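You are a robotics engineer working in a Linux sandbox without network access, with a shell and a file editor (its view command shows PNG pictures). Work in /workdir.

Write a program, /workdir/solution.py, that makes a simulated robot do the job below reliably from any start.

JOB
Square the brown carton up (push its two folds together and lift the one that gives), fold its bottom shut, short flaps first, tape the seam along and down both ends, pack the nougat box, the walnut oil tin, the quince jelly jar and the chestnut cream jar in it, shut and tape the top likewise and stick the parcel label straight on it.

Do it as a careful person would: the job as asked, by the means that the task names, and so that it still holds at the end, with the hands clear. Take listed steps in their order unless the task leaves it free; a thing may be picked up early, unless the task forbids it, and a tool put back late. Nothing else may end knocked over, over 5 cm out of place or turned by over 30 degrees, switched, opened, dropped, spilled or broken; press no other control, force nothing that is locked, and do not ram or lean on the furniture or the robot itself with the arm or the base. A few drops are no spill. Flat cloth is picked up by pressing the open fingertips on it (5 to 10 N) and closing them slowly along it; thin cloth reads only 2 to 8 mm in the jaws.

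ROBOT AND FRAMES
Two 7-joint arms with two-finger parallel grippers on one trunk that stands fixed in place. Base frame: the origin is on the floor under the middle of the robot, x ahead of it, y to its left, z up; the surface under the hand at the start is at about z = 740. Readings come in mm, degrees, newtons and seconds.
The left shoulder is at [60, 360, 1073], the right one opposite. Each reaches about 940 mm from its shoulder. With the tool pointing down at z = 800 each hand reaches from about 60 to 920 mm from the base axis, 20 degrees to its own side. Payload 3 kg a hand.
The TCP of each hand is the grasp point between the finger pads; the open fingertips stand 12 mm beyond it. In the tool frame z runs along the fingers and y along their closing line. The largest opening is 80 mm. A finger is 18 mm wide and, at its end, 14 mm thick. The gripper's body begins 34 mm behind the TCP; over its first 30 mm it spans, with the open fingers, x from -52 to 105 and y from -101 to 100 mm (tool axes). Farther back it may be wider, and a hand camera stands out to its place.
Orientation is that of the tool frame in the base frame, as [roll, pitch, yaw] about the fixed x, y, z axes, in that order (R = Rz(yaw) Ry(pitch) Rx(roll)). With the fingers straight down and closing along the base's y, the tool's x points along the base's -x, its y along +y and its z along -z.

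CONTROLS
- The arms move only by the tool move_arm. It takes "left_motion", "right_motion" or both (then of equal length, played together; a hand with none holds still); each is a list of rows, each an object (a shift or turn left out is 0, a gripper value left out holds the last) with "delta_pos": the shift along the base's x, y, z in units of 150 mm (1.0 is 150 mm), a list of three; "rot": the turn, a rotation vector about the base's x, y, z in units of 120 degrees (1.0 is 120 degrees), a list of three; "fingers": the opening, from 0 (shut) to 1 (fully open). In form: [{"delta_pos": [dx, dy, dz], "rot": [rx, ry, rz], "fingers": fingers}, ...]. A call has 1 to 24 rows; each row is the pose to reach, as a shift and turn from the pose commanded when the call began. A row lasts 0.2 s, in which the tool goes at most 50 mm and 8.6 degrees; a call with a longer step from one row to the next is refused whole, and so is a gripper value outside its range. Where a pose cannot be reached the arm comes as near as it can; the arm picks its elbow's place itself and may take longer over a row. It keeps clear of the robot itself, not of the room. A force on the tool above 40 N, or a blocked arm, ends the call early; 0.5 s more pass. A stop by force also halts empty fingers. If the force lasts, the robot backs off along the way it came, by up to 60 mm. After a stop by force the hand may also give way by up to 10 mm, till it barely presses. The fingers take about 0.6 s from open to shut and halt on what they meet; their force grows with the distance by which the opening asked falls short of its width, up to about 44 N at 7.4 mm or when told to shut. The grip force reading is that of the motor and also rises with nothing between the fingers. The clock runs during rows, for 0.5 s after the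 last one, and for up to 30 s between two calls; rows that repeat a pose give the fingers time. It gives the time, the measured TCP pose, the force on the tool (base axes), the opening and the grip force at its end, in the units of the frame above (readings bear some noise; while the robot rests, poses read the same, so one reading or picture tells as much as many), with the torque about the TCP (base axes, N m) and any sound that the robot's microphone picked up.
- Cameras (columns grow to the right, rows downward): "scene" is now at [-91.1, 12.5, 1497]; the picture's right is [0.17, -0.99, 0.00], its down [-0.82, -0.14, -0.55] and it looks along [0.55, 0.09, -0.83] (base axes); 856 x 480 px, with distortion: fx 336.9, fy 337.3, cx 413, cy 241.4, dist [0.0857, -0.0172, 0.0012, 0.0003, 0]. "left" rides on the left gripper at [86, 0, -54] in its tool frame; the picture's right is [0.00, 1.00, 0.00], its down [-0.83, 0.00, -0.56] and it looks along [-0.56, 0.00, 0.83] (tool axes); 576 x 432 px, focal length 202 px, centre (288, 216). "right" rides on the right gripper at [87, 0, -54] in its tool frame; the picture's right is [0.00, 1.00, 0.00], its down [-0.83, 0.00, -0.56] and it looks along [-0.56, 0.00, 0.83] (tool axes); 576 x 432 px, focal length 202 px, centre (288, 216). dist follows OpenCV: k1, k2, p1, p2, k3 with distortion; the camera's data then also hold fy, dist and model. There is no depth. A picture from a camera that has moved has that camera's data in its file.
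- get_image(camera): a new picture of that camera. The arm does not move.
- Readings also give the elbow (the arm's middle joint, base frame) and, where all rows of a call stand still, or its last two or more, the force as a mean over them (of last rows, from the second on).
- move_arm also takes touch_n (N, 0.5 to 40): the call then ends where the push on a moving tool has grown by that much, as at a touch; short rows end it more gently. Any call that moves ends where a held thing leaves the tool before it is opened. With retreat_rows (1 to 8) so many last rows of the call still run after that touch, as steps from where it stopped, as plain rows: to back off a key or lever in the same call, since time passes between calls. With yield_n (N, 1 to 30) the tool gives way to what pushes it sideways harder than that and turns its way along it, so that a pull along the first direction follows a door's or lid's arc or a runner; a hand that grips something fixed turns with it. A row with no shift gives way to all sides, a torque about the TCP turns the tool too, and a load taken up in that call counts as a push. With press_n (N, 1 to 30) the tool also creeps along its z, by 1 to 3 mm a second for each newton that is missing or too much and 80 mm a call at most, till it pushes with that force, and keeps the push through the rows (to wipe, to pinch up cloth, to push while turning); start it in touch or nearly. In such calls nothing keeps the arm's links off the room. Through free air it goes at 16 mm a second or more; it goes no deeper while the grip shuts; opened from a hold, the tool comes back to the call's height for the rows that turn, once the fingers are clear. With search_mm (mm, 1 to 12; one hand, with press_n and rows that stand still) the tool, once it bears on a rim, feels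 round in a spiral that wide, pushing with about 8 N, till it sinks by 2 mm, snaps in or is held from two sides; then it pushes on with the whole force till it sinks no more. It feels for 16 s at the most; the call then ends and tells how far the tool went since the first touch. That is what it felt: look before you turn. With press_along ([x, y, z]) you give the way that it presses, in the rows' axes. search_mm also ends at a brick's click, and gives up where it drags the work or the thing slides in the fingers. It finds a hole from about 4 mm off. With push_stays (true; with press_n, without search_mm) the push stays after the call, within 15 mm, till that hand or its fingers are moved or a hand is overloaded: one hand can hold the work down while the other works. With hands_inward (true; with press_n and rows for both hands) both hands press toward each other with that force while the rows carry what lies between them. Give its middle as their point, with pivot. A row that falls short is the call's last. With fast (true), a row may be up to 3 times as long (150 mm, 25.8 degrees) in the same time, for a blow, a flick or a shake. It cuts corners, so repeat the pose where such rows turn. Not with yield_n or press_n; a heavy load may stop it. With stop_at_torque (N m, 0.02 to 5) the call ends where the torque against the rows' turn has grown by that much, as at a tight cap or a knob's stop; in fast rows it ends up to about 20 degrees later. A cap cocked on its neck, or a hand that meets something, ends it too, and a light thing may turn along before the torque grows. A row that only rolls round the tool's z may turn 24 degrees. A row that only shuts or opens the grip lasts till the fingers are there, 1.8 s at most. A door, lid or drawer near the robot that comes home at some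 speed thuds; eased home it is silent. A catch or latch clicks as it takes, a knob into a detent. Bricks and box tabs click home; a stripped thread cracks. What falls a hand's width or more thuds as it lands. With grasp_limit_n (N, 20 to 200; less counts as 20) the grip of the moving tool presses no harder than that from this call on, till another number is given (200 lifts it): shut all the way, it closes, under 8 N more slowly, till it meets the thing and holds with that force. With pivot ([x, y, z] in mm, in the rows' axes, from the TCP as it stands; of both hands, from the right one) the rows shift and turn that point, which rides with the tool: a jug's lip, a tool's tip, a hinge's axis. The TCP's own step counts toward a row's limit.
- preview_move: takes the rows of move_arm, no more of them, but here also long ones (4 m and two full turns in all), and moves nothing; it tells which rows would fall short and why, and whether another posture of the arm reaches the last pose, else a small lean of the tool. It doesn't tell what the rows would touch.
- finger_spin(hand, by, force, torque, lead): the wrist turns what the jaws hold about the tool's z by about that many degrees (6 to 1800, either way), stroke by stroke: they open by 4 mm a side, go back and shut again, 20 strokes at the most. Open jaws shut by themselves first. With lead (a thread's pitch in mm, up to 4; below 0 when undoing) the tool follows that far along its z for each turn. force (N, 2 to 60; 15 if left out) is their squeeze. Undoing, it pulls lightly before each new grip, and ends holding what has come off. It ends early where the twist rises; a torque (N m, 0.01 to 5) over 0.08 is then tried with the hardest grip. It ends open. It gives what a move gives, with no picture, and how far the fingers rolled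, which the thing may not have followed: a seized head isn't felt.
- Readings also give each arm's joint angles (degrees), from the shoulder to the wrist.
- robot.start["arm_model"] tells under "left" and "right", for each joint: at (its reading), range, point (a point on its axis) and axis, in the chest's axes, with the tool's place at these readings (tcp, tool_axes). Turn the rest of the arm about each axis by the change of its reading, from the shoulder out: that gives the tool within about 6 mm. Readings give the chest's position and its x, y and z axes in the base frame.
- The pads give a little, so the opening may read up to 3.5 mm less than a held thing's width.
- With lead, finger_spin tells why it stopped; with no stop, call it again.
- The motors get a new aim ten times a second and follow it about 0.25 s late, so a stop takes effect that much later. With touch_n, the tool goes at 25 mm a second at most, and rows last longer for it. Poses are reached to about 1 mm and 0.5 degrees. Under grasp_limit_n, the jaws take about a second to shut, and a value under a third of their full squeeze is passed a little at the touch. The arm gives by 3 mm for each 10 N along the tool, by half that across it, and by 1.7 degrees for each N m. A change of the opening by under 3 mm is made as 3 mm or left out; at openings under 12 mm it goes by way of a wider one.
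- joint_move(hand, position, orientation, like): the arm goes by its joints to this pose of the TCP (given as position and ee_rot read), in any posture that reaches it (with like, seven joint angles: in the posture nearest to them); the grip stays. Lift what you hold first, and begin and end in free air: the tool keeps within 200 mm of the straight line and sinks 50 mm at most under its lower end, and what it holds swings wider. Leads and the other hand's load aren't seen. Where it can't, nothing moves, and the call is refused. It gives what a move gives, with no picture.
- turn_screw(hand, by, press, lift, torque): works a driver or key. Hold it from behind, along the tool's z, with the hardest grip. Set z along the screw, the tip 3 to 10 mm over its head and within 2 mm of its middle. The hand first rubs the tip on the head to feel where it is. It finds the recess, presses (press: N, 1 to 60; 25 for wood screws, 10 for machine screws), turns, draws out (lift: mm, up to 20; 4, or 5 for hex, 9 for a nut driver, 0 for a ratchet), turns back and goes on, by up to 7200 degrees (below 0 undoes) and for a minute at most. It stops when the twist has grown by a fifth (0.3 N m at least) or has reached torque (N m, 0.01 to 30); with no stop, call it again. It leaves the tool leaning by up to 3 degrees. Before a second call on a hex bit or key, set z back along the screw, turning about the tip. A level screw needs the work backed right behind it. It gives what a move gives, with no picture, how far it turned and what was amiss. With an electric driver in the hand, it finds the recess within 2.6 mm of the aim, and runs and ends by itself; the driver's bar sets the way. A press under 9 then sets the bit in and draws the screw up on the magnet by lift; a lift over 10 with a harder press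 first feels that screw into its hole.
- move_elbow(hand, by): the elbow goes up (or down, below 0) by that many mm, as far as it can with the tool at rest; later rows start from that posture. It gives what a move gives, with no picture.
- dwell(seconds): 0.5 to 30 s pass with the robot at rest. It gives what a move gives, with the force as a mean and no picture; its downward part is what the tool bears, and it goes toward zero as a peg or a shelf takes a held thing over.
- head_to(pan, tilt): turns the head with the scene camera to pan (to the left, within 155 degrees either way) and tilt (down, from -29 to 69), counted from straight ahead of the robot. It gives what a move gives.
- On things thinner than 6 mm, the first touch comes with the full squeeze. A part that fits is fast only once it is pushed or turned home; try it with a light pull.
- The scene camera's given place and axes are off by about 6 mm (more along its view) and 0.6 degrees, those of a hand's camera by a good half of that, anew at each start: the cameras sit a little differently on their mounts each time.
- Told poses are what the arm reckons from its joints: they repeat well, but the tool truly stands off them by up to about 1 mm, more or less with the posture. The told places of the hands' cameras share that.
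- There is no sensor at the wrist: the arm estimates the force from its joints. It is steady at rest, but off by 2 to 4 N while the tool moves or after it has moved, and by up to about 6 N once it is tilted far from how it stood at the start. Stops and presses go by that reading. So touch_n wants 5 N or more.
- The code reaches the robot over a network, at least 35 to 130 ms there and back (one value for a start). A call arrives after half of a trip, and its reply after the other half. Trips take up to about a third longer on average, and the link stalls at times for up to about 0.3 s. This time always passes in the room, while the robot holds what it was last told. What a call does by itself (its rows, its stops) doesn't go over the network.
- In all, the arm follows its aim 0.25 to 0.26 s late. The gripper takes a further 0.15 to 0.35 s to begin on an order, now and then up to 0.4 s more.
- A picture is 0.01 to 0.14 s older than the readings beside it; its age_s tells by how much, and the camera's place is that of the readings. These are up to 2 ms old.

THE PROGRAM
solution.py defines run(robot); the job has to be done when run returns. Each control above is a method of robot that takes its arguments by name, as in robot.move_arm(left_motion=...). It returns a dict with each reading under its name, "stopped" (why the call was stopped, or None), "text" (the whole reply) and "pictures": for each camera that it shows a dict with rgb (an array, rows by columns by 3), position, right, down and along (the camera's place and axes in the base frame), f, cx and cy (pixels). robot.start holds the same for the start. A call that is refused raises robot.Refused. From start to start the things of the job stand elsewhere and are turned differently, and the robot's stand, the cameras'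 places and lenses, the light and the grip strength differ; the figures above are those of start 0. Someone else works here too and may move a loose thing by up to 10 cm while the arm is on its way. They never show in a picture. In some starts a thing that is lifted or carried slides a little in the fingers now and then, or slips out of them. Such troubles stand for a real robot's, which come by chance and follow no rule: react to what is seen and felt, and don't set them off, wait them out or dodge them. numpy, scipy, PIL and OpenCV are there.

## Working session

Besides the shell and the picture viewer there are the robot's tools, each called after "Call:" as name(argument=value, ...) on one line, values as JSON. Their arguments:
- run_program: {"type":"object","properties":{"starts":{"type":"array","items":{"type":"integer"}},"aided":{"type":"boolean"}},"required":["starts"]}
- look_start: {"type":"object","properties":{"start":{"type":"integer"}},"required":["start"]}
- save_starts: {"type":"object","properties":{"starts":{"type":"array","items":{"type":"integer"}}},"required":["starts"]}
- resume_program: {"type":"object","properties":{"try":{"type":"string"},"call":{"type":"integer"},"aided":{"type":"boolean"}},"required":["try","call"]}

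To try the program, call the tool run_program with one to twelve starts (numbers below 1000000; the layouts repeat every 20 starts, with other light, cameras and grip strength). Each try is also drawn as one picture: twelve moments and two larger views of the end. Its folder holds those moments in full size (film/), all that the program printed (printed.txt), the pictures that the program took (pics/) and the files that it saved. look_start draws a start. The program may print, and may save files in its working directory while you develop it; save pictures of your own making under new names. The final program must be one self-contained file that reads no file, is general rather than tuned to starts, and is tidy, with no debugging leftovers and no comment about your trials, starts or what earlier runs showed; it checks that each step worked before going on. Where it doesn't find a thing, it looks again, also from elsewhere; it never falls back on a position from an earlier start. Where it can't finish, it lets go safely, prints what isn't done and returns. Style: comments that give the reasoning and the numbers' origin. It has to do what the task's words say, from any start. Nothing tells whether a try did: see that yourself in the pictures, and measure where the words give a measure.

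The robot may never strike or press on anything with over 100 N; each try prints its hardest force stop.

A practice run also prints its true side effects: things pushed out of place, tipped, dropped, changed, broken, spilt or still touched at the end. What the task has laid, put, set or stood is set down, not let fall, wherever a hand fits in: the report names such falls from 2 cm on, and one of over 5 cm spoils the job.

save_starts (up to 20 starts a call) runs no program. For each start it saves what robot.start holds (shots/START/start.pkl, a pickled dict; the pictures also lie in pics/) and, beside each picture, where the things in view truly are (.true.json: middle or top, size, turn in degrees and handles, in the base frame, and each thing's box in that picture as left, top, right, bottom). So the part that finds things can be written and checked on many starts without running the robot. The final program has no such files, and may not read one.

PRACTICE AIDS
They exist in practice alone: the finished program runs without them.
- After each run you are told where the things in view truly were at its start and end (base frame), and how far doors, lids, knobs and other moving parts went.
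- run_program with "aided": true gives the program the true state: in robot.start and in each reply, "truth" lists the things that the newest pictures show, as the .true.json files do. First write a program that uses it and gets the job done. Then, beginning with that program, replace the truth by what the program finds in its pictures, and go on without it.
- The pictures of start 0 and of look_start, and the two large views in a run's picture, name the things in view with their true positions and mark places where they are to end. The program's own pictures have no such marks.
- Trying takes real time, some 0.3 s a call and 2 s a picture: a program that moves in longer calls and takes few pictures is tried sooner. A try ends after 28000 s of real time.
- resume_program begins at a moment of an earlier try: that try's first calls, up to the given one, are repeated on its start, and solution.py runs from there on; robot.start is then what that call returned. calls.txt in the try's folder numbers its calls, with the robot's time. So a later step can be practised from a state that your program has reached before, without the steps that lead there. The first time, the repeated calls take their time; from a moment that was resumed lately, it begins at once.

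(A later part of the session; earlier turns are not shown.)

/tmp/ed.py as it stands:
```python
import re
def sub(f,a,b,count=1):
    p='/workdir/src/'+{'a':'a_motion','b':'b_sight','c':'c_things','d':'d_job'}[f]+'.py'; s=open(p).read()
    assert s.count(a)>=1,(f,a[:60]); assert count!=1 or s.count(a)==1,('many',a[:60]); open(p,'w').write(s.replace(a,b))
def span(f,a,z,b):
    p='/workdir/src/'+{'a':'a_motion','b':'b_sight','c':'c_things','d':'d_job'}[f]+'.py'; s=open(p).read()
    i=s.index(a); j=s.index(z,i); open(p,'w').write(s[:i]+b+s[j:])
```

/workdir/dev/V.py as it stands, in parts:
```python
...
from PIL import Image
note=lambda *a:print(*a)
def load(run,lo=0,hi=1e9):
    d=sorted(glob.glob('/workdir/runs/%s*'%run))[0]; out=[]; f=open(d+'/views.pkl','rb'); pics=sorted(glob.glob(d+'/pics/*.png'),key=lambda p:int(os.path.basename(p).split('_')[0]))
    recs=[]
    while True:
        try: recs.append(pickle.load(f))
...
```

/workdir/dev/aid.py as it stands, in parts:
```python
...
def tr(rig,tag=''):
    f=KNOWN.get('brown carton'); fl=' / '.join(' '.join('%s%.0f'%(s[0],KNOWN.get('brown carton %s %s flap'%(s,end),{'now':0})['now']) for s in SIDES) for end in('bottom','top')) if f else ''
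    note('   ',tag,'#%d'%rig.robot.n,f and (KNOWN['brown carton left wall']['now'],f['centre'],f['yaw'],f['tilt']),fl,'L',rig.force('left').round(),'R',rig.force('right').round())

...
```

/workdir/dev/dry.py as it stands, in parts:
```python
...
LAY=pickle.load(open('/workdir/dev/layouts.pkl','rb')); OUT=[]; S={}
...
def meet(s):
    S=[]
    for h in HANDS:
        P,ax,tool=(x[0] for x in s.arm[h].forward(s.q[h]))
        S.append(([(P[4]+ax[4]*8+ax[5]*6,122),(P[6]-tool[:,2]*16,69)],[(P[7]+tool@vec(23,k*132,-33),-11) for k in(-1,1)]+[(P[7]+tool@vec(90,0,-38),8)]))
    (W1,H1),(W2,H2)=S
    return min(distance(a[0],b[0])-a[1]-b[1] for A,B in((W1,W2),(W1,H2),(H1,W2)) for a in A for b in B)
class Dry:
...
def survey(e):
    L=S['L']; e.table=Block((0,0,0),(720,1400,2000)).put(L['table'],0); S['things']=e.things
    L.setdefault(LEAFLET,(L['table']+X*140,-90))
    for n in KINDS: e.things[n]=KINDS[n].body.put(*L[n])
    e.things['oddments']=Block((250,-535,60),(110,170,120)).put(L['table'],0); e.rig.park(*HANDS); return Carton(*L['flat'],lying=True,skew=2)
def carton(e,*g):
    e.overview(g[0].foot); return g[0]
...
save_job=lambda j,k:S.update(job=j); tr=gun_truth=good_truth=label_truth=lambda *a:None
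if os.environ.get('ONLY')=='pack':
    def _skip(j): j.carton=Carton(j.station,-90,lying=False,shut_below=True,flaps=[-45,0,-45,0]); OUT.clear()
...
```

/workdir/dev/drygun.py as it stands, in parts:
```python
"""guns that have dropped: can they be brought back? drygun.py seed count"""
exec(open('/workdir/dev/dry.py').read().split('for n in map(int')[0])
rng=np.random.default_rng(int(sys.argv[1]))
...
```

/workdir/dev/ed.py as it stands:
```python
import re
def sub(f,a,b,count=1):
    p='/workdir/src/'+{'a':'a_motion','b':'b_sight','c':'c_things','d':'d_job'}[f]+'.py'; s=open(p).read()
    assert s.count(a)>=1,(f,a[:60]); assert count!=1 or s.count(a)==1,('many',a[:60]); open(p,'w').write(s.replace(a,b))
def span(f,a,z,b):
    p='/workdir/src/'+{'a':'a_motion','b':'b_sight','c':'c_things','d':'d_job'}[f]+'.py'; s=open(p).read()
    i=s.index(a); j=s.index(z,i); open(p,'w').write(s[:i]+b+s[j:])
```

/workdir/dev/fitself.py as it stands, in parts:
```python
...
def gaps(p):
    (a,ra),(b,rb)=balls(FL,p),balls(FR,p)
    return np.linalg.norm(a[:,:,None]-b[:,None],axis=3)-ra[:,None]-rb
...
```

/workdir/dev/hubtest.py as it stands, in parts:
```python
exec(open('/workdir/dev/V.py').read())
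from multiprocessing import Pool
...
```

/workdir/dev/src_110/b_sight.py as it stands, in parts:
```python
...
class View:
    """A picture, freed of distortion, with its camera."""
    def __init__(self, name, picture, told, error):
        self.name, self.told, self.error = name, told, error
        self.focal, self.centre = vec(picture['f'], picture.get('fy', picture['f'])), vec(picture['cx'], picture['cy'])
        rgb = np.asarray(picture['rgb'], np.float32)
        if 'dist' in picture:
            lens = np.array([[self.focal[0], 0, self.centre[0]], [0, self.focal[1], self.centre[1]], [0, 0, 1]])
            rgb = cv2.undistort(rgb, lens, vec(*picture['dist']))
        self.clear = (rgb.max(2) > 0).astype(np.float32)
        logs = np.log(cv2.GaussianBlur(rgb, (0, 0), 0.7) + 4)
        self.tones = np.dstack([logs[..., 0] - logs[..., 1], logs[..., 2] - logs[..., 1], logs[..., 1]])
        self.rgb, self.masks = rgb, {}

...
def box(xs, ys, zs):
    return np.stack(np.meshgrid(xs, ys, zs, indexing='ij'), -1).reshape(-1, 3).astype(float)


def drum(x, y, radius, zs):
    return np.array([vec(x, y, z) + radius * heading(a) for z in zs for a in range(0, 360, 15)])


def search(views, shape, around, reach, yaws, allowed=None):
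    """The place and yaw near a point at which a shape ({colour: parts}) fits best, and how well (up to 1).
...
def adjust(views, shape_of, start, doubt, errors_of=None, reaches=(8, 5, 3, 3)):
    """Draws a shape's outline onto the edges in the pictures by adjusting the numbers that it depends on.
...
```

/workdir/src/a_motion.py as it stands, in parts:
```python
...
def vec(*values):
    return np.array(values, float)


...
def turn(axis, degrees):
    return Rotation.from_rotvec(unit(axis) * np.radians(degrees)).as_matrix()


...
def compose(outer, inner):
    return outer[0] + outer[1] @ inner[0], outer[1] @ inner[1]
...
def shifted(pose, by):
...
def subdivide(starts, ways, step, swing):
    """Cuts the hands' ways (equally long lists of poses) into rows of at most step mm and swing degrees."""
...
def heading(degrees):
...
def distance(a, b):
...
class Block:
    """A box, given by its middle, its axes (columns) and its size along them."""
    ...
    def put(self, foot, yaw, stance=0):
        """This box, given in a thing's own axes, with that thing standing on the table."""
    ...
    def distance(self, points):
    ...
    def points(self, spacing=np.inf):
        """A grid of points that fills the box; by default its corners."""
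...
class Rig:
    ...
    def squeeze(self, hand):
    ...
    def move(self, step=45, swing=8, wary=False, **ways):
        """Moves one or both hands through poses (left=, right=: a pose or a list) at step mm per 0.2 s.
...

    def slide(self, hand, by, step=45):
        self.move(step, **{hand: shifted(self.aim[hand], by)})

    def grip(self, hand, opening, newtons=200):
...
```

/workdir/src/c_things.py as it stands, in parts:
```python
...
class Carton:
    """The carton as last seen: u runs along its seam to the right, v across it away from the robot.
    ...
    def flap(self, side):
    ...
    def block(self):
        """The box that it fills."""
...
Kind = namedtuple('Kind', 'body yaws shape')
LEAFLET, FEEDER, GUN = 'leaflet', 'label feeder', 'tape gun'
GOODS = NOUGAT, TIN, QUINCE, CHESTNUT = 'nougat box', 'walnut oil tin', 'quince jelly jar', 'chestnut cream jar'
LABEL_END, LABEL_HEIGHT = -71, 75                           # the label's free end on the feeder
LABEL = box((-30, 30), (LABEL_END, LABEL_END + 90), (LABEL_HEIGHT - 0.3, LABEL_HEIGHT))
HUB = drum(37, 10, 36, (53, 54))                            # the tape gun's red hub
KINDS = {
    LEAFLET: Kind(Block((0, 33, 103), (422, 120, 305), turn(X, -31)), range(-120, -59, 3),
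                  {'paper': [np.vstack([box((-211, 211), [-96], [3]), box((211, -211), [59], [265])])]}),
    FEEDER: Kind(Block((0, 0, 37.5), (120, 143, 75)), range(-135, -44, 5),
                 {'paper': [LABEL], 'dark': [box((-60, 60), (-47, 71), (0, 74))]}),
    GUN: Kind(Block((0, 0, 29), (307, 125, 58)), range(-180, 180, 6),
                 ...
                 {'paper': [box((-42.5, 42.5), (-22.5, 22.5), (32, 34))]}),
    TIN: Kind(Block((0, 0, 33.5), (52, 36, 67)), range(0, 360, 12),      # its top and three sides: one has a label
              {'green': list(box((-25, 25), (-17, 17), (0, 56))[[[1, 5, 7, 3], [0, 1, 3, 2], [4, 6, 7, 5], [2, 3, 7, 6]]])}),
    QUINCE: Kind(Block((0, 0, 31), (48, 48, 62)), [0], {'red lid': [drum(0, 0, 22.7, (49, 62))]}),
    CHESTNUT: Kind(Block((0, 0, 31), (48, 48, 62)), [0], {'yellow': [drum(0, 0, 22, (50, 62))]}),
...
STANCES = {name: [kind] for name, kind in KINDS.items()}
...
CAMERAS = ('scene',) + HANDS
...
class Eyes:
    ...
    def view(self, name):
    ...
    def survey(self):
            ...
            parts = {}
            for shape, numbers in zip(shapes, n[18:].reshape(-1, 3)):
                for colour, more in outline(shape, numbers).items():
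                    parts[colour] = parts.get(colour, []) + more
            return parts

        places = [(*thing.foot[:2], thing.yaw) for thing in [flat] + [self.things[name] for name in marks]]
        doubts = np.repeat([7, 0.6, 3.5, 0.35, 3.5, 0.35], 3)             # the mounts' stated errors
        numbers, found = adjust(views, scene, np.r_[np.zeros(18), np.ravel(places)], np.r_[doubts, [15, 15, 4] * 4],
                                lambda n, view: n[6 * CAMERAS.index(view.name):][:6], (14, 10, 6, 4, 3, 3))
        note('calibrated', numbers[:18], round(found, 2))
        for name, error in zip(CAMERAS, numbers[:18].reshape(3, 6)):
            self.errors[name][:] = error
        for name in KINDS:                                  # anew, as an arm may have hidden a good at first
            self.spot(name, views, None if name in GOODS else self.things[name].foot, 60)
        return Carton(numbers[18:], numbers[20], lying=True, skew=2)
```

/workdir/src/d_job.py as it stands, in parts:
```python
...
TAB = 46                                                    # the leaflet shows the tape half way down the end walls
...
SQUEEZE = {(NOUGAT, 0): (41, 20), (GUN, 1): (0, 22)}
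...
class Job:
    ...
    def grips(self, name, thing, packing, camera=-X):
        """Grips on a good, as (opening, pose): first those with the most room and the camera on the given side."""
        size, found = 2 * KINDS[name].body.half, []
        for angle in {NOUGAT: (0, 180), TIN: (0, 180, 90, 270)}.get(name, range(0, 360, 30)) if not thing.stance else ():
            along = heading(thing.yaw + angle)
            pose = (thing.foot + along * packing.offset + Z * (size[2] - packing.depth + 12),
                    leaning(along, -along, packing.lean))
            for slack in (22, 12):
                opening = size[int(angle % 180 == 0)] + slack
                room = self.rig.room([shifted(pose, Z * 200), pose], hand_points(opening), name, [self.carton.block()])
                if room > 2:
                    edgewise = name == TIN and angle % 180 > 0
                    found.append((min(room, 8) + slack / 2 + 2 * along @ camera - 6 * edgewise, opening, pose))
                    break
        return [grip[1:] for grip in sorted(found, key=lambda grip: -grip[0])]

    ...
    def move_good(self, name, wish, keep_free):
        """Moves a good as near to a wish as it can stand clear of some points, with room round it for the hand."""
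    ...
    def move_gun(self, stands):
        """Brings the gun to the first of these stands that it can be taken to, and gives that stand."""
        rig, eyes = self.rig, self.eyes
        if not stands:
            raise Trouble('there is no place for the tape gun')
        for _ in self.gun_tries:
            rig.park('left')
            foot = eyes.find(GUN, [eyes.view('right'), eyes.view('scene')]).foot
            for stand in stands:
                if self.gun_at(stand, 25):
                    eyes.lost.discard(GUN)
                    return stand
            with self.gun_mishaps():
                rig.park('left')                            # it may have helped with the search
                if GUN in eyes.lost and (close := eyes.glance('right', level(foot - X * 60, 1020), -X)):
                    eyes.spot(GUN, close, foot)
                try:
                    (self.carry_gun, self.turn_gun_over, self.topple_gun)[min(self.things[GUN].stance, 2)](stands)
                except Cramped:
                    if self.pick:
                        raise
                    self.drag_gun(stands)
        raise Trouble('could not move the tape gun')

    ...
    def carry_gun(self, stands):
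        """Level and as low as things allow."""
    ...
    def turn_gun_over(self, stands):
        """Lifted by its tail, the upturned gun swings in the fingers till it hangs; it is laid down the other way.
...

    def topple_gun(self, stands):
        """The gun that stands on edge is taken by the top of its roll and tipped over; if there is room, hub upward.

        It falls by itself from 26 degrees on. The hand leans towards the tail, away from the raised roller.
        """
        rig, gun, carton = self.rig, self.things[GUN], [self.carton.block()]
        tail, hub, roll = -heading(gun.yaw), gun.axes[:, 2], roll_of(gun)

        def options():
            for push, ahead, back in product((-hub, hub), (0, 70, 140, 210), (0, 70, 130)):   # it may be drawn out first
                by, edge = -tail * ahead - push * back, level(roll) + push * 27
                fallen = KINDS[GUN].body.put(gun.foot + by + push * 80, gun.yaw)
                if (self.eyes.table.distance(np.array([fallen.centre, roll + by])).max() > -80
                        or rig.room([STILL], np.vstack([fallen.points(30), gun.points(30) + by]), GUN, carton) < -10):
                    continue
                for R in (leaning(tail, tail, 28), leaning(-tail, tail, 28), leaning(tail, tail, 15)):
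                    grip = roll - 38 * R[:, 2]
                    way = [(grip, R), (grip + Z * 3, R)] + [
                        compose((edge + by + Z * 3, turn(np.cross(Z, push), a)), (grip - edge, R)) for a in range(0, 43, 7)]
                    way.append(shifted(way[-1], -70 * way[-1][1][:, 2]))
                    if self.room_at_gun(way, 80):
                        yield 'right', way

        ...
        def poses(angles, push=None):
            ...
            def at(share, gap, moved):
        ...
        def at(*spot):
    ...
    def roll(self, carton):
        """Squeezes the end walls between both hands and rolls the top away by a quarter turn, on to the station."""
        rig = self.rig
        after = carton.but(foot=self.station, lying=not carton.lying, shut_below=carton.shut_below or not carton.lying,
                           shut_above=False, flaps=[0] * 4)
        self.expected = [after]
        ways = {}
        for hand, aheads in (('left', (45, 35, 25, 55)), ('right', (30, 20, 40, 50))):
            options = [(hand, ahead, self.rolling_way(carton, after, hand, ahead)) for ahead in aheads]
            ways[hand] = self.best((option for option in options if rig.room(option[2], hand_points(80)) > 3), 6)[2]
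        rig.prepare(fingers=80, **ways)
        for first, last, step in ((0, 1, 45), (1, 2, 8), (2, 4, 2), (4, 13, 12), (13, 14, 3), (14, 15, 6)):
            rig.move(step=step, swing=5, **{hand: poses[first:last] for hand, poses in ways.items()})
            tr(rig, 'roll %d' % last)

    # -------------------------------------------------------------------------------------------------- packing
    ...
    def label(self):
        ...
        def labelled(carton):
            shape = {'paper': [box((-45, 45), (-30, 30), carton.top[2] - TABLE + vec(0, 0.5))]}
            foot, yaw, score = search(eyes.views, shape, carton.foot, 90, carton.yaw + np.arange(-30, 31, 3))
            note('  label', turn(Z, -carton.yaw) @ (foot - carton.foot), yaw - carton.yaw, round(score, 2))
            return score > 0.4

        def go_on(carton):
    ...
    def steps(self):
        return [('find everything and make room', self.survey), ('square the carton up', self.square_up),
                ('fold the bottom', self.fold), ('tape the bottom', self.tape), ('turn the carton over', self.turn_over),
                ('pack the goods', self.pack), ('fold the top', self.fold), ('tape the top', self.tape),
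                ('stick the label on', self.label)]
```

```bash
cd /workdir; for s in 0 3 6 7 9 17; do echo == $s; grep -h "FELL\|SEEN\|TROUBLE\|FAILED\|STOP\|Error\|took\|carried\|thud\|aside" runs/111_start$s/log.txt | cut -c1-130 | sed 's/  */ /g; s/ jelly jar//; s/ cream jar//' | head -24; done
```

```text
== 0
 took tape gun 21.8 44.2 [-2. 1. 0.]
 took quince 42.9 43.7 [ 0. -1. 1.]
FELL quince [357.0, 265.0, 766.0] 176.0 90 [729.0, 803.0] #105
SEEN 1 [367.9 272.8] 171 true [357.0, 265.0, 766.0] 176.0 90 #113
 aside quince
 aside chestnut
 took chestnut 43.3 43.7 [-1. 1. 1.]
 carried chestnut [ 0. -0. -1.] [740.0, 802.0]
SEEN 1 [357.8 265.6] -94 true [357.0, 265.0, 766.0] 176.0 90 #140
 aside quince
 aside chestnut
 took chestnut 43.3 43.2 [-1. 0. 0.]
 carried chestnut [-0. -1. -2.] [740.0, 803.0]
SEEN 1 [358.4 265.8] -94 true [357.0, 265.0, 766.0] 176.0 90 #167
 aside quince
 took quince 51.1 43.7 [0. 0. 1.]
TROUBLE right hand out of reach, approached as far as the arm can: row 13 (row 13: the arm would meet the other arm; short by 2.0 
SEEN 1 [356.7 265.4] -94 true [356.0, 265.0, 766.0] 176.0 90 #192
 aside quince
 took quince 51.1 44.2 [-0. -0. 1.]
TROUBLE right hand out of reach, approached as far as the arm can: row 6 (row 6: the arm would meet the other arm; short by 7.0 mm
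 took chestnut 42.9 44.0 [ 0. -1. 1.]
FELL chestnut [379.0, 218.0, 766.0] 154.0 90 [738.0, 794.0] #232
SEEN 1 [379.2 217.3] 65 true [379.0, 218.0, 766.0] 154.0 90 #240
== 3
 took tape gun 21.9 31.6 [-1. -1. 4.]
 took quince 43.2 32.2 [-0. -1. 2.]
FELL quince [10131.0, 6100.0, -60001.0] 92.0 92 [-60039.0, -59963.0] #104
SEEN 1 [ 667.1 -744.1] 169 true [10131.0, 6100.0, -60001.0] 92.0 92 #136
 aside quince
TROUBLE the quince is hemmed in
SEEN 1 [ 666.4 -740.1] 174 true [10131.0, 6100.0, -60001.0] 92.0 92 #170
 aside quince
TROUBLE the quince is hemmed in
SEEN 1 [ 664.7 -744. ] 168 true [10131.0, 6100.0, -60001.0] 92.0 92 #204
 aside quince
TROUBLE the quince is hemmed in
SEEN 1 [ 525.1 -840.7] 130 true [10131.0, 6100.0, -60001.0] 92.0 92 #238
 aside quince
TROUBLE the quince is hemmed in
 took chestnut 43.2 32.5 [ 0. -2. 1.]
FELL chestnut [435.0, 180.0, 771.0] 90.0 0 [740.0, 802.0] #262
SEEN 0 [434.7 179.9] 0 true [435.0, 180.0, 771.0] 90.0 0 #270
== 6
 took tape gun 22.1 22.9 [-2. 0. 2.]
 took quince 43.5 22.8 [-1. -1. -0.]
FELL quince [430.0, 328.0, 766.0] -1.0 90 [734.0, 798.0] #105
SEEN 1 [430.5 327.8] 87 true [430.0, 328.0, 766.0] -1.0 90 #113
 aside quince
 took quince 51.5 23.2 [ 1. -1. 0.]
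 carried quince [ 0. 2. -2.] [740.0, 805.0]
SEEN 0 [400.1 49.6] 0 true [400.0, 49.0, 771.0] -158.0 0 #140
 took chestnut 43.0 22.6 [-2. 1. 2.]
FELL chestnut [483.0, 345.0, 766.0] 89.0 90 [731.0, 801.0] #164
SEEN 1 [482.2 344.8] -1 true [483.0, 345.0, 766.0] 89.0 90 #180
 aside chestnut
 took chestnut 51.1 23.2 [-0. 1. 1.]
 carried chestnut [2. 2. 8.] [740.0, 802.0]
SEEN 0 [380.9 149.9] 0 true [381.0, 150.0, 771.0] 60.0 0 #207
== 7
 took tape gun 21.9 32.2 [ 1. -1. 0.]
 took quince 43.2 32.0 [ 0. -0. 2.]
FELL quince [555.0, 309.0, 766.0] -6.0 90 [730.0, 802.0] #104
SEEN 1 [553.8 308.3] 81 true [555.0, 309.0, 766.0] -6.0 90 #112
 aside quince
 took quince 51.2 32.0 [ 0. -2. 1.]
 carried quince [-6. 3. 9.] [738.0, 809.0]
SEEN 0 [587.6 -0.6] 0 true [588.0, 0.0, 771.0] 26.0 0 #139
 took chestnut 43.4 32.3 [-2. 0. 2.]
FELL chestnut [388.0, 156.0, 771.0] 84.0 0 [740.0, 802.0] #163
SEEN 0 [387.5 156.1] 0 true [388.0, 156.0, 771.0] 84.0 0 #171
== 9
 took tape gun 22.0 24.6 [-1. 0. -0.]
 took quince 43.4 25.0 [-0. 0. 1.]
FELL quince [485.0, 362.0, 766.0] 119.0 90 [732.0, 800.0] #114
SEEN 1 [485.9 361.4] 31 true [485.0, 362.0, 766.0] 119.0 90 #122
 aside quince
 took quince 51.2 24.9 [ 0. -0. 0.]
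 carried quince [-1. -1. -3.] [740.0, 805.0]
SEEN 0 [462.1 61.9] 0 true [462.0, 61.0, 771.0] 53.0 0 #149
 took chestnut 43.4 24.7 [ 1. -1. 0.]
FELL chestnut [476.0, 280.0, 766.0] -88.0 90 [738.0, 794.0] #173
SEEN 1 [475. 280.2] 2 true [476.0, 280.0, 766.0] -88.0 90 #181
 aside chestnut
 took chestnut 51.2 25.0 [ 1. -0. 0.]
 #192 STOP stopped in row 4 (left hand): the held thing left the tool; the commanded pose is now the measured one
TROUBLE the chestnut has slipped from the fingers
SEEN 1 [474.4 279.3] 3 true [475.0, 279.0, 766.0] -89.0 90 #204
 aside chestnut
 took chestnut 51.0 24.8 [1. 0. 1.]
 carried chestnut [ 2. -1. 1.] [740.0, 803.0]
SEEN 0 [421.9 159.4] 0 true [422.0, 159.0, 771.0] -169.0 0 #231
== 17
 took tape gun 22.1 28.1 [-1. -4. -0.]
 took quince 43.0 28.0 [-1. -1. 0.]
FELL quince [466.0, 299.0, 766.0] -49.0 90 [740.0, 792.0] #142
SEEN 1 [466.6 297.8] 52 true [466.0, 299.0, 766.0] -49.0 90 #150
 aside quince
 aside chestnut
 took chestnut 43.4 27.8 [-1. 0. 1.]
 carried chestnut [0. 0. 0.] [740.0, 802.0]
SEEN 1 [466.8 296.2] 53 true [466.0, 299.0, 766.0] -49.0 90 #177
 aside quince
 aside walnut oil tin
 took walnut oil tin 35.7 28.5 [-1. -0. 1.]
 carried walnut oil tin [-0. 1. 1.] [740.0, 807.0]
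SEEN 1 [466.4 296.6] 52 true [466.0, 299.0, 766.0] -49.0 90 #204
 aside quince
 aside walnut oil tin
 took walnut oil tin 35.9 28.4 [ 1. -0. 1.]
 carried walnut oil tin [ 1. -0. 0.] [740.0, 807.0]
SEEN 1 [468.6 296.5] 56 true [466.0, 299.0, 766.0] -49.0 90 #231
 aside quince
 aside chestnut
 took chestnut 43.2 28.1 [0. 0. 2.]
 carried chestnut [ 0. -0. -1.] [740.0, 802.0]
 took chestnut 43.4 27.5 [ 0. 0. -0.]
```

```bash
cd /workdir && dev/rs; cat > dev/dryjar.py <<'E'
import sys
src=open('/workdir/dev/dry.py').read(); src=src[:src.index("if os.environ.get('ONLY')")]
exec(src)
import builtins; P=builtins.print
def case(n,foot,yaw,name=QUINCE,packed=True):
    S.update(L=LAY[n],tape={1:0,-1:0},things={}); OUT.clear(); r=Dry(n); j=Job(r); S['job']=j; j.carton=j.eyes.survey(); j.station=vec(500,-250,740)
    j.things[GUN]=KINDS[GUN].body.put((460,-740),195); j.carton=Carton(j.station,-90,lying=False,shut_below=True,flaps=[-45,0,-45,0])
    for g in GOODS[:3]: del j.things[g]
    if foot is None:
        while True:
            foot=vec(rng.uniform(300,680),rng.uniform(-100,400),740); b=STANCES[name][1].body.put(foot,yaw,1)
            if j.eyes.table.distance(foot)<-40 and min(t.distance(b.points(15)).min() for t in [*j.things.values(),j.carton.block()])>3: break
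    j.things[name]=STANCES[name][1].body.put(foot,yaw,1); gaps=[]
    old=r.move_arm
    def mv(**k): o=old(**k); gaps.append(meet(r)); return o
    r.move_arm=mv
    try: j.move_good(name,j.station+Y*280,j.carton.block().points(25)); res='ok'
    except Trouble as e: res=str(e)[:40]
    P(n,np.round(foot[:2]),round(yaw),res,'meet',round(min(gaps,default=0)),OUT[1:3],'feeder',j.things[FEEDER].foot[:2].round(),flush=True)
rng=np.random.default_rng(int(sys.argv[1]))
if sys.argv[1]=='0': case(0,vec(357,265,740),-94); case(17,vec(466,297,740),52)
for k in range(int(sys.argv[2])): case(int(rng.integers(20)),None,rng.uniform(-180,180))
E
export OMP_NUM_THREADS=1; (python3 dev/dryjar.py 0 12 > /tmp/j0 2>&1 & python3 dev/dryjar.py 1 14 > /tmp/j1 2>&1; wait); cat /tmp/j0 /tmp/j1 | cut -c1-170
```

```text
0 [357. 265.] -94 neither arm finds a way meet 0 ['move_good:best0=0'] feeder [494. 140.]
17 [466. 297.] 52 neither arm finds a way meet 0 ['move_good:best0=0'] feeder [681. 210.]
17 [609. 356.] -83 neither arm finds a way meet 0 ['move_good:best0=0'] feeder [681. 210.]
12 [577. 172.] 38 ok meet 407 [] feeder [419. 172.]
11 [301. 329.] 114 neither arm finds a way meet 0 ['move_good:best20=0'] feeder [564.  75.]
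18 [577. -12.] -168 ok meet 384 [] feeder [686. 105.]
1 [311. -38.] 15 neither arm finds a way meet 0 ['move_good:best0=0'] feeder [472. 134.]
17 [446. 399.] 61 ok meet 346 [] feeder [681. 210.]
16 [448. -32.] 67 ok meet 211 ['move_good:best12=4'] feeder [519. 160.]
19 [599.  20.] 80 neither arm finds a way meet 0 ['move_good:best0=0'] feeder [762. 146.]
15 [428. -25.] -159 neither arm finds a way meet 0 ['move_good:best0=0'] feeder [669.  32.]
17 [603.  15.] -18 neither arm finds a way meet 0 ['move_good:best0=0'] feeder [681. 210.]
15 [521.  49.] -34 neither arm finds a way meet 0 ['move_good:best0=0'] feeder [669.  32.]
1 [376. 371.] 62 the left arm has no posture for this ste meet 0 ['move_good:best8=2', 'move_good1343:l NONE'] feeder [472. 134.]
9 [418. 112.] 162 ok meet 193 [] feeder [669. 110.]
10 [310. 277.] 118 neither arm finds a way meet 0 ['move_good:best18=0'] feeder [561. 134.]
16 [600.  52.] -61 neither arm finds a way meet 0 ['move_good:best0=0'] feeder [519. 160.]
10 [377.  31.] -17 ok meet 308 ['move_good:best12=4'] feeder [561. 134.]
0 [484. 390.] -79 ok meet 405 [] feeder [494. 140.]
15 [575. 171.] 166 neither arm finds a way meet 0 ['move_good:best0=0'] feeder [669.  32.]
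18 [595. 207.] -122 neither arm finds a way meet 0 ['move_good:best0=0'] feeder [686. 105.]
5 [475. -69.] 150 neither arm finds a way meet 0 ['move_good:best0=0'] feeder [566.  27.]
9 [525.  30.] 127 ok meet 187 [] feeder [669. 110.]
12 [586. -26.] 122 ok meet 372 [] feeder [419. 172.]
10 [599.  -4.] 66 neither arm finds a way meet 0 ['move_good:best0=0'] feeder [561. 134.]
16 [373. -59.] 109 ok meet 234 [] feeder [519. 160.]
4 [633. 136.] 130 neither arm finds a way meet 0 ['move_good:best0=0'] feeder [519. 160.]
17 [407.   8.] -81 ok meet 366 [] feeder [681. 210.]
```

```bash
cd /workdir && dev/final; awk 'length>120 {print FILENAME": "FNR": "$0}' solution.py | cut -c1-170; python3 -m pyflakes solution.py 2>&1 | head -3; python3 - <<'E'
import ast,collections
src=open('/workdir/solution.py').read(); t=ast.parse(src)
for f in ast.walk(t):
    if isinstance(f,ast.FunctionDef):
        used={n.id for n in ast.walk(f) if isinstance(n,ast.Name) and isinstance(n.ctx,ast.Load)}
        for a in f.args.args:
            if a.arg not in used and a.arg!='self': print('unused arg',f.name,a.arg)
        for n in ast.walk(f):
            if isinstance(n,ast.Name) and isinstance(n.ctx,ast.Store) and n.id not in used and n.id!='_': print('unused var',f.name,n.id)
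import re
words=collections.Counter(re.findall(r'\w+',src))
for n in ast.walk(t):
    if isinstance(n,(ast.FunctionDef,ast.ClassDef)) and words[n.name]<2: print('unused def',n.name)
    if isinstance(n,ast.Name) and n.id.isupper() and words[n.id]<2: print('unused const',n.id)
    if isinstance(n,ast.Attribute) and isinstance(n.ctx,ast.Store) and len(re.findall(r'\.%s\b'%n.attr,src))<2: print('unused attr',n.attr)
E
```

```text
2120 lines; long: [367, 790, 809, 894, 1191, 1208, 1495, 1504, 1599, 1654, 1732, 1740, 1753, 2104]
solution.py: 367:                 self.move(**{hand: max((subdivide(self.aim, {hand: [free, end]}, 45, 8)[hand] for end in ends), key=ease)})
solution.py: 790:               {'green': list(box((-25, 25), (-17, 17), (0, 56))[[[1, 5, 7, 3], [0, 1, 3, 2], [4, 6, 7, 5], [2, 3, 7, 6]]])}),
solution.py: 809:     'tape': [np.array([vec(37, 10, z) + r * heading(a + b) for b in (0, 15, 30) for r, z in ((36, 6), (53, 6), (53, 54))])
solution.py: 894:         """For a lost thing: the floor and the goods, which may look like it, are painted over, and the carton is a gap."""
solution.py: 1191:                 if not 15 < rig.grip(hand, *SQUEEZE.get((name, stance), (0, 200))) < opening - 3 or rig.squeeze(hand) < 5:
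solution.py: 1208:         for angle in {NOUGAT: (0, 180), TIN: (0, 180, 90, 270)}.get(name, range(0, 360, 30)) if not thing.stance else ():
solution.py: 1495:             for push, ahead, back in product((-hub, hub), (0, 70, 140, 210), (0, 70, 130)):   # it may be drawn out first
solution.py: 1504:                         compose((edge + by + Z * 3, turn(np.cross(Z, push), a)), (grip - edge, R)) for a in range(0, 43, 7)]
solution.py: 1599:         rig.move(step=15, left=shifted(rig.aim['left'], Z * 30 - u * 10), right=shifted(rig.aim['right'], Z * 30 + u * 20))
solution.py: 1654:                  for a in np.linspace(carton.flap(side), 110, 23)] for side in ('right', 'left') if carton.flap(side) < 48]
solution.py: 1732:             return ([at(0, 20, Z * 80), at(0, 20, 0), at(0, -1.5, 0)] + [at(s, -1.5, before) for s in np.linspace(0, 1, 7)]
solution.py: 1740:         for first, last, step in ((0, 1, 45), (1, 2, 12), (2, 3, 4), (3, 4, 10), (4, 7, 10), (7, 10, 10), (10, 11, 10), (11, 13, 20)):
solution.py: 1753:             (190, 0), (150, -TAB), (126, -TAB), (126, 12), (110, 12, 15), (-25, 12, 15), (-5, 112, 25), (180, 70), (190, 0))]
solution.py: 2104:                 ('fold the bottom', self.fold), ('tape the bottom', self.tape), ('turn the carton over', self.turn_over),
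python3.13: No module named pyflakes
unused var survey found
unused arg topple_gun stands
unused var label yaw
unused var labelled foot
unused var labelled yaw
unused attr rgb
```

```bash
cd /workdir && cat > /tmp/e3.py <<'E'
exec(open('/workdir/dev/ed.py').read())
sub('a','''                self.move(**{hand: max((subdivide(self.aim, {hand: [free, end]}, 45, 8)[hand] for end in ends), key=ease)})''',
'''                ways = [subdivide(self.aim, {hand: [free, end]}, 45, 8)[hand] for end in ends]
                self.move(**{hand: max(ways, key=ease)})''')
sub('b','''        self.rgb, self.masks = rgb, {}''','''        self.masks = {}''')
sub('c','''HUB = drum(37, 10, 36, (53, 54))                            # the tape gun's red hub
''','''HUB = drum(37, 10, 36, (53, 54))                            # the tape gun's red hub
TIN_FACES = [[1, 5, 7, 3], [0, 1, 3, 2], [4, 6, 7, 5], [2, 3, 7, 6]]      # its top and three sides: one has a label
''')
span('c','''    TIN: Kind(Block((0, 0, 33.5)''','''    QUINCE: Kind''','''    TIN: Kind(Block((0, 0, 33.5), (52, 36, 67)), range(0, 360, 12),
              {'green': list(box((-25, 25), (-17, 17), (0, 56))[TIN_FACES])}),
''')
sub('c','''    'tape': [np.array([vec(37, 10, z) + r * heading(a + b) for b in (0, 15, 30) for r, z in ((36, 6), (53, 6), (53, 54))])
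             for a in range(15, 165, 30)]}))''','''    'tape': [np.array([vec(37, 10, z) + r * heading(a + b) for r, z in ((36, 6), (53, 6), (53, 54))
                       for b in (0, 15, 30)]) for a in range(15, 165, 30)]}))''')
sub('c','''"""For a lost thing: the floor and the goods, which may look like it, are painted over, and the carton is a gap."""''',
'''"""For a lost thing: the floor and the goods, which may look like it, are painted over; the carton is a gap."""''')
sub('c','''        numbers, found = adjust(views, scene, np.r_[np.zeros(18), np.ravel(places)], np.r_[doubts, [15, 15, 4] * 4],
                                lambda n, view: n[6 * CAMERAS.index(view.name):][:6], (14, 10, 6, 4, 3, 3))
        note('calibrated', numbers[:18], round(found, 2))''','''        numbers, _ = adjust(views, scene, np.r_[np.zeros(18), np.ravel(places)], np.r_[doubts, [15, 15, 4] * 4],
                            lambda n, view: n[6 * CAMERAS.index(view.name):][:6], (14, 10, 6, 4, 3, 3))
        note('calibrated', numbers[:18], round(_, 2))''')
sub('d','''                if not 15 < rig.grip(hand, *SQUEEZE.get((name, stance), (0, 200))) < opening - 3 or rig.squeeze(hand) < 5:
''','''                width = rig.grip(hand, *SQUEEZE.get((name, stance), (0, 200)))
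                if not 15 < width < opening - 3 or rig.squeeze(hand) < 5:
''')
sub('d','''        size, found = 2 * KINDS[name].body.half, []
        for angle in {NOUGAT: (0, 180), TIN: (0, 180, 90, 270)}.get(name, range(0, 360, 30)) if not thing.stance else ():
''','''        size, found = 2 * KINDS[name].body.half, []
        angles = {NOUGAT: (0, 180), TIN: (0, 180, 90, 270)}.get(name, range(0, 360, 30))
        for angle in () if thing.stance else angles:
''')
sub('d','''                    (self.carry_gun, self.turn_gun_over, self.topple_gun)[min(self.things[GUN].stance, 2)](stands)
''','''                    if self.things[GUN].stance > 1:
                        self.topple_gun()
                    elif self.things[GUN].stance:
                        self.turn_gun_over(stands)
                    else:
                        self.carry_gun(stands)
''')
sub('d','def topple_gun(self, stands):','def topple_gun(self):')
sub('d','''            for push, ahead, back in product((-hub, hub), (0, 70, 140, 210), (0, 70, 130)):   # it may be drawn out first
''','''            """Where it is hemmed in, it is first drawn ahead, or back from the side to which it will fall."""
            for push, ahead, back in product((-hub, hub), (0, 70, 140, 210), (0, 70, 130)):
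''')
sub('d','''                    way = [(grip, R), (grip + Z * 3, R)] + [
                        compose((edge + by + Z * 3, turn(np.cross(Z, push), a)), (grip - edge, R)) for a in range(0, 43, 7)]
''','''                    way = [(grip, R), (grip + Z * 3, R)]
                    way += [compose((edge + by + Z * 3, turn(np.cross(Z, push), a)), (grip - edge, R))
                            for a in range(0, 43, 7)]
''')
sub('d','''        rig.move(step=15, left=shifted(rig.aim['left'], Z * 30 - u * 10), right=shifted(rig.aim['right'], Z * 30 + u * 20))''',
'''        rig.move(step=15, left=shifted(rig.aim['left'], Z * 30 - u * 10),
                 right=shifted(rig.aim['right'], Z * 30 + u * 20))''')
sub('d','''                 for a in np.linspace(carton.flap(side), 110, 23)] for side in ('right', 'left') if carton.flap(side) < 48]''',
'''                 for a in np.linspace(carton.flap(side), 110, 23)]
                for side in ('right', 'left') if carton.flap(side) < 48]''')
sub('d','''            return ([at(0, 20, Z * 80), at(0, 20, 0), at(0, -1.5, 0)] + [at(s, -1.5, before) for s in np.linspace(0, 1, 7)]
''','''            return ([at(0, 20, Z * 80), at(0, 20, 0), at(0, -1.5, 0)]
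                    + [at(share, -1.5, before) for share in np.linspace(0, 1, 7)]
''')
sub('d','''        for first, last, step in ((0, 1, 45), (1, 2, 12), (2, 3, 4), (3, 4, 10), (4, 7, 10), (7, 10, 10), (10, 11, 10), (11, 13, 20)):
            rig.move(step=step, swing=4, **{hand: poses[first:last] for hand, poses in ways.items()})
            tr(rig, 'shift %d' % last)
''','''        rig.move_in_legs(ways, {1: 45, 2: 12, 3: 4, 4: 10, 7: 10, 10: 10, 11: 10, 13: 20}, swing=4)
''')
sub('d','''        for first, last, step in ((0, 1, 45), (1, 2, 8), (2, 4, 2), (4, 13, 12), (13, 14, 3), (14, 15, 6)):
            rig.move(step=step, swing=5, **{hand: poses[first:last] for hand, poses in ways.items()})
            tr(rig, 'roll %d' % last)
''','''        rig.move_in_legs(ways, {1: 45, 2: 8, 4: 2, 13: 12, 14: 3, 15: 6}, swing=5)
''')
sub('a','''    def slide(self, hand, by, step=45):''','''    def move_in_legs(self, ways, steps, swing):
        """Moves both hands through their ways; steps gives the pace up to each pose at which they pause."""
        for first, last in zip([0, *steps], steps):
            self.move(steps[last], swing, **{hand: poses[first:last] for hand, poses in ways.items()})

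    def slide(self, hand, by, step=45):''')
sub('d','''            (190, 0), (150, -TAB), (126, -TAB), (126, 12), (110, 12, 15), (-25, 12, 15), (-5, 112, 25), (180, 70), (190, 0))]''',
'''            (190, 0), (150, -TAB), (126, -TAB), (126, 12), (110, 12, 15), (-25, 12, 15), (-5, 112, 25), (180, 70),
            (190, 0))]''')
sub('d','''            foot, yaw, score = search(eyes.views, shape, carton.foot, 90, carton.yaw + np.arange(-30, 31, 3))
            note('  label', turn(Z, -carton.yaw) @ (foot - carton.foot), yaw - carton.yaw, round(score, 2))
            return score > 0.4
''','''            _, yaw, score = search(eyes.views, shape, carton.foot, 90, carton.yaw + np.arange(-30, 31, 3))
            note('  label', yaw - carton.yaw, round(score, 2))
            if score > 0.4 and abs(yaw - carton.yaw) > 10:  # peeling it off again would spoil it
                print('The label is stuck on askew.')
            return score > 0.4
''')
span('d','''        return [('find everything and make room', self.survey)''','ZZZ_END','') if 0 else 0
sub('d','''                ('fold the bottom', self.fold), ('tape the bottom', self.tape), ('turn the carton over', self.turn_over),
                ('pack the goods', self.pack), ('fold the top', self.fold), ('tape the top', self.tape),
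                ('stick the label on', self.label)]''','''                ('fold the bottom', self.fold), ('tape the bottom', self.tape),
                ('turn the carton over', self.turn_over), ('pack the goods', self.pack), ('fold the top', self.fold),
                ('tape the top', self.tape), ('stick the label on', self.label)]''')
E
python3 /tmp/e3.py; python3 - <<'E'
s=open('/workdir/dev/V.py').read()
if '_vi=' not in s:
    s=s.replace("note=lambda *a:print(*a)","note=lambda *a:print(*a)\n_vi=View.__init__\ndef _v2(v,name,pic,*a):\n    _vi(v,name,pic,*a); v.rgb=np.clip(np.exp(np.dstack([v.tones[...,0]+v.tones[...,2],v.tones[...,2],v.tones[...,1]+v.tones[...,2]]))-4,0,255)\nView.__init__=_v2")
    open('/workdir/dev/V.py','w').write(s)
E
unset ONLY; dev/dd 19 15 | cut -c1-500; dev/final
```

```text
19 (113s): station [ 610 -230.]; aside walnut oil tin; aside quince jelly jar; aside chestnut cream jar; gun [ 650 -730.] -165; tape 1:11; tape at [ 610 -170.] -60; lay_ 1:11; stow:best0=0; aside nougat box; move_good:best0=0; slide [ -18 -142.]; stow:best12=0; stow:best24=2; stow:best24=0; tape 1:12; lay_ 1:12; go_o 3:11; option [0, -1]; gun [ 698 -604.] 13 | HITS {'slide_away/noug': -7}
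15 (90s): station [ 490 -200.]; aside nougat box; move_good:best0=0; slide [ 0 220.]; aside quince jelly jar; gun [ 510 -700.] -165; tape 1:14; tape at [ 490 -170.] -60; lay_ 1:14; stow:best0=0; go_on:best0=0; go_o 3:11; option [0, -1]; gun [ 594 -615.] -8 | HITS {'slide_away/noug': -7, 'crank/labe': -2}
2140 lines; long: []
```

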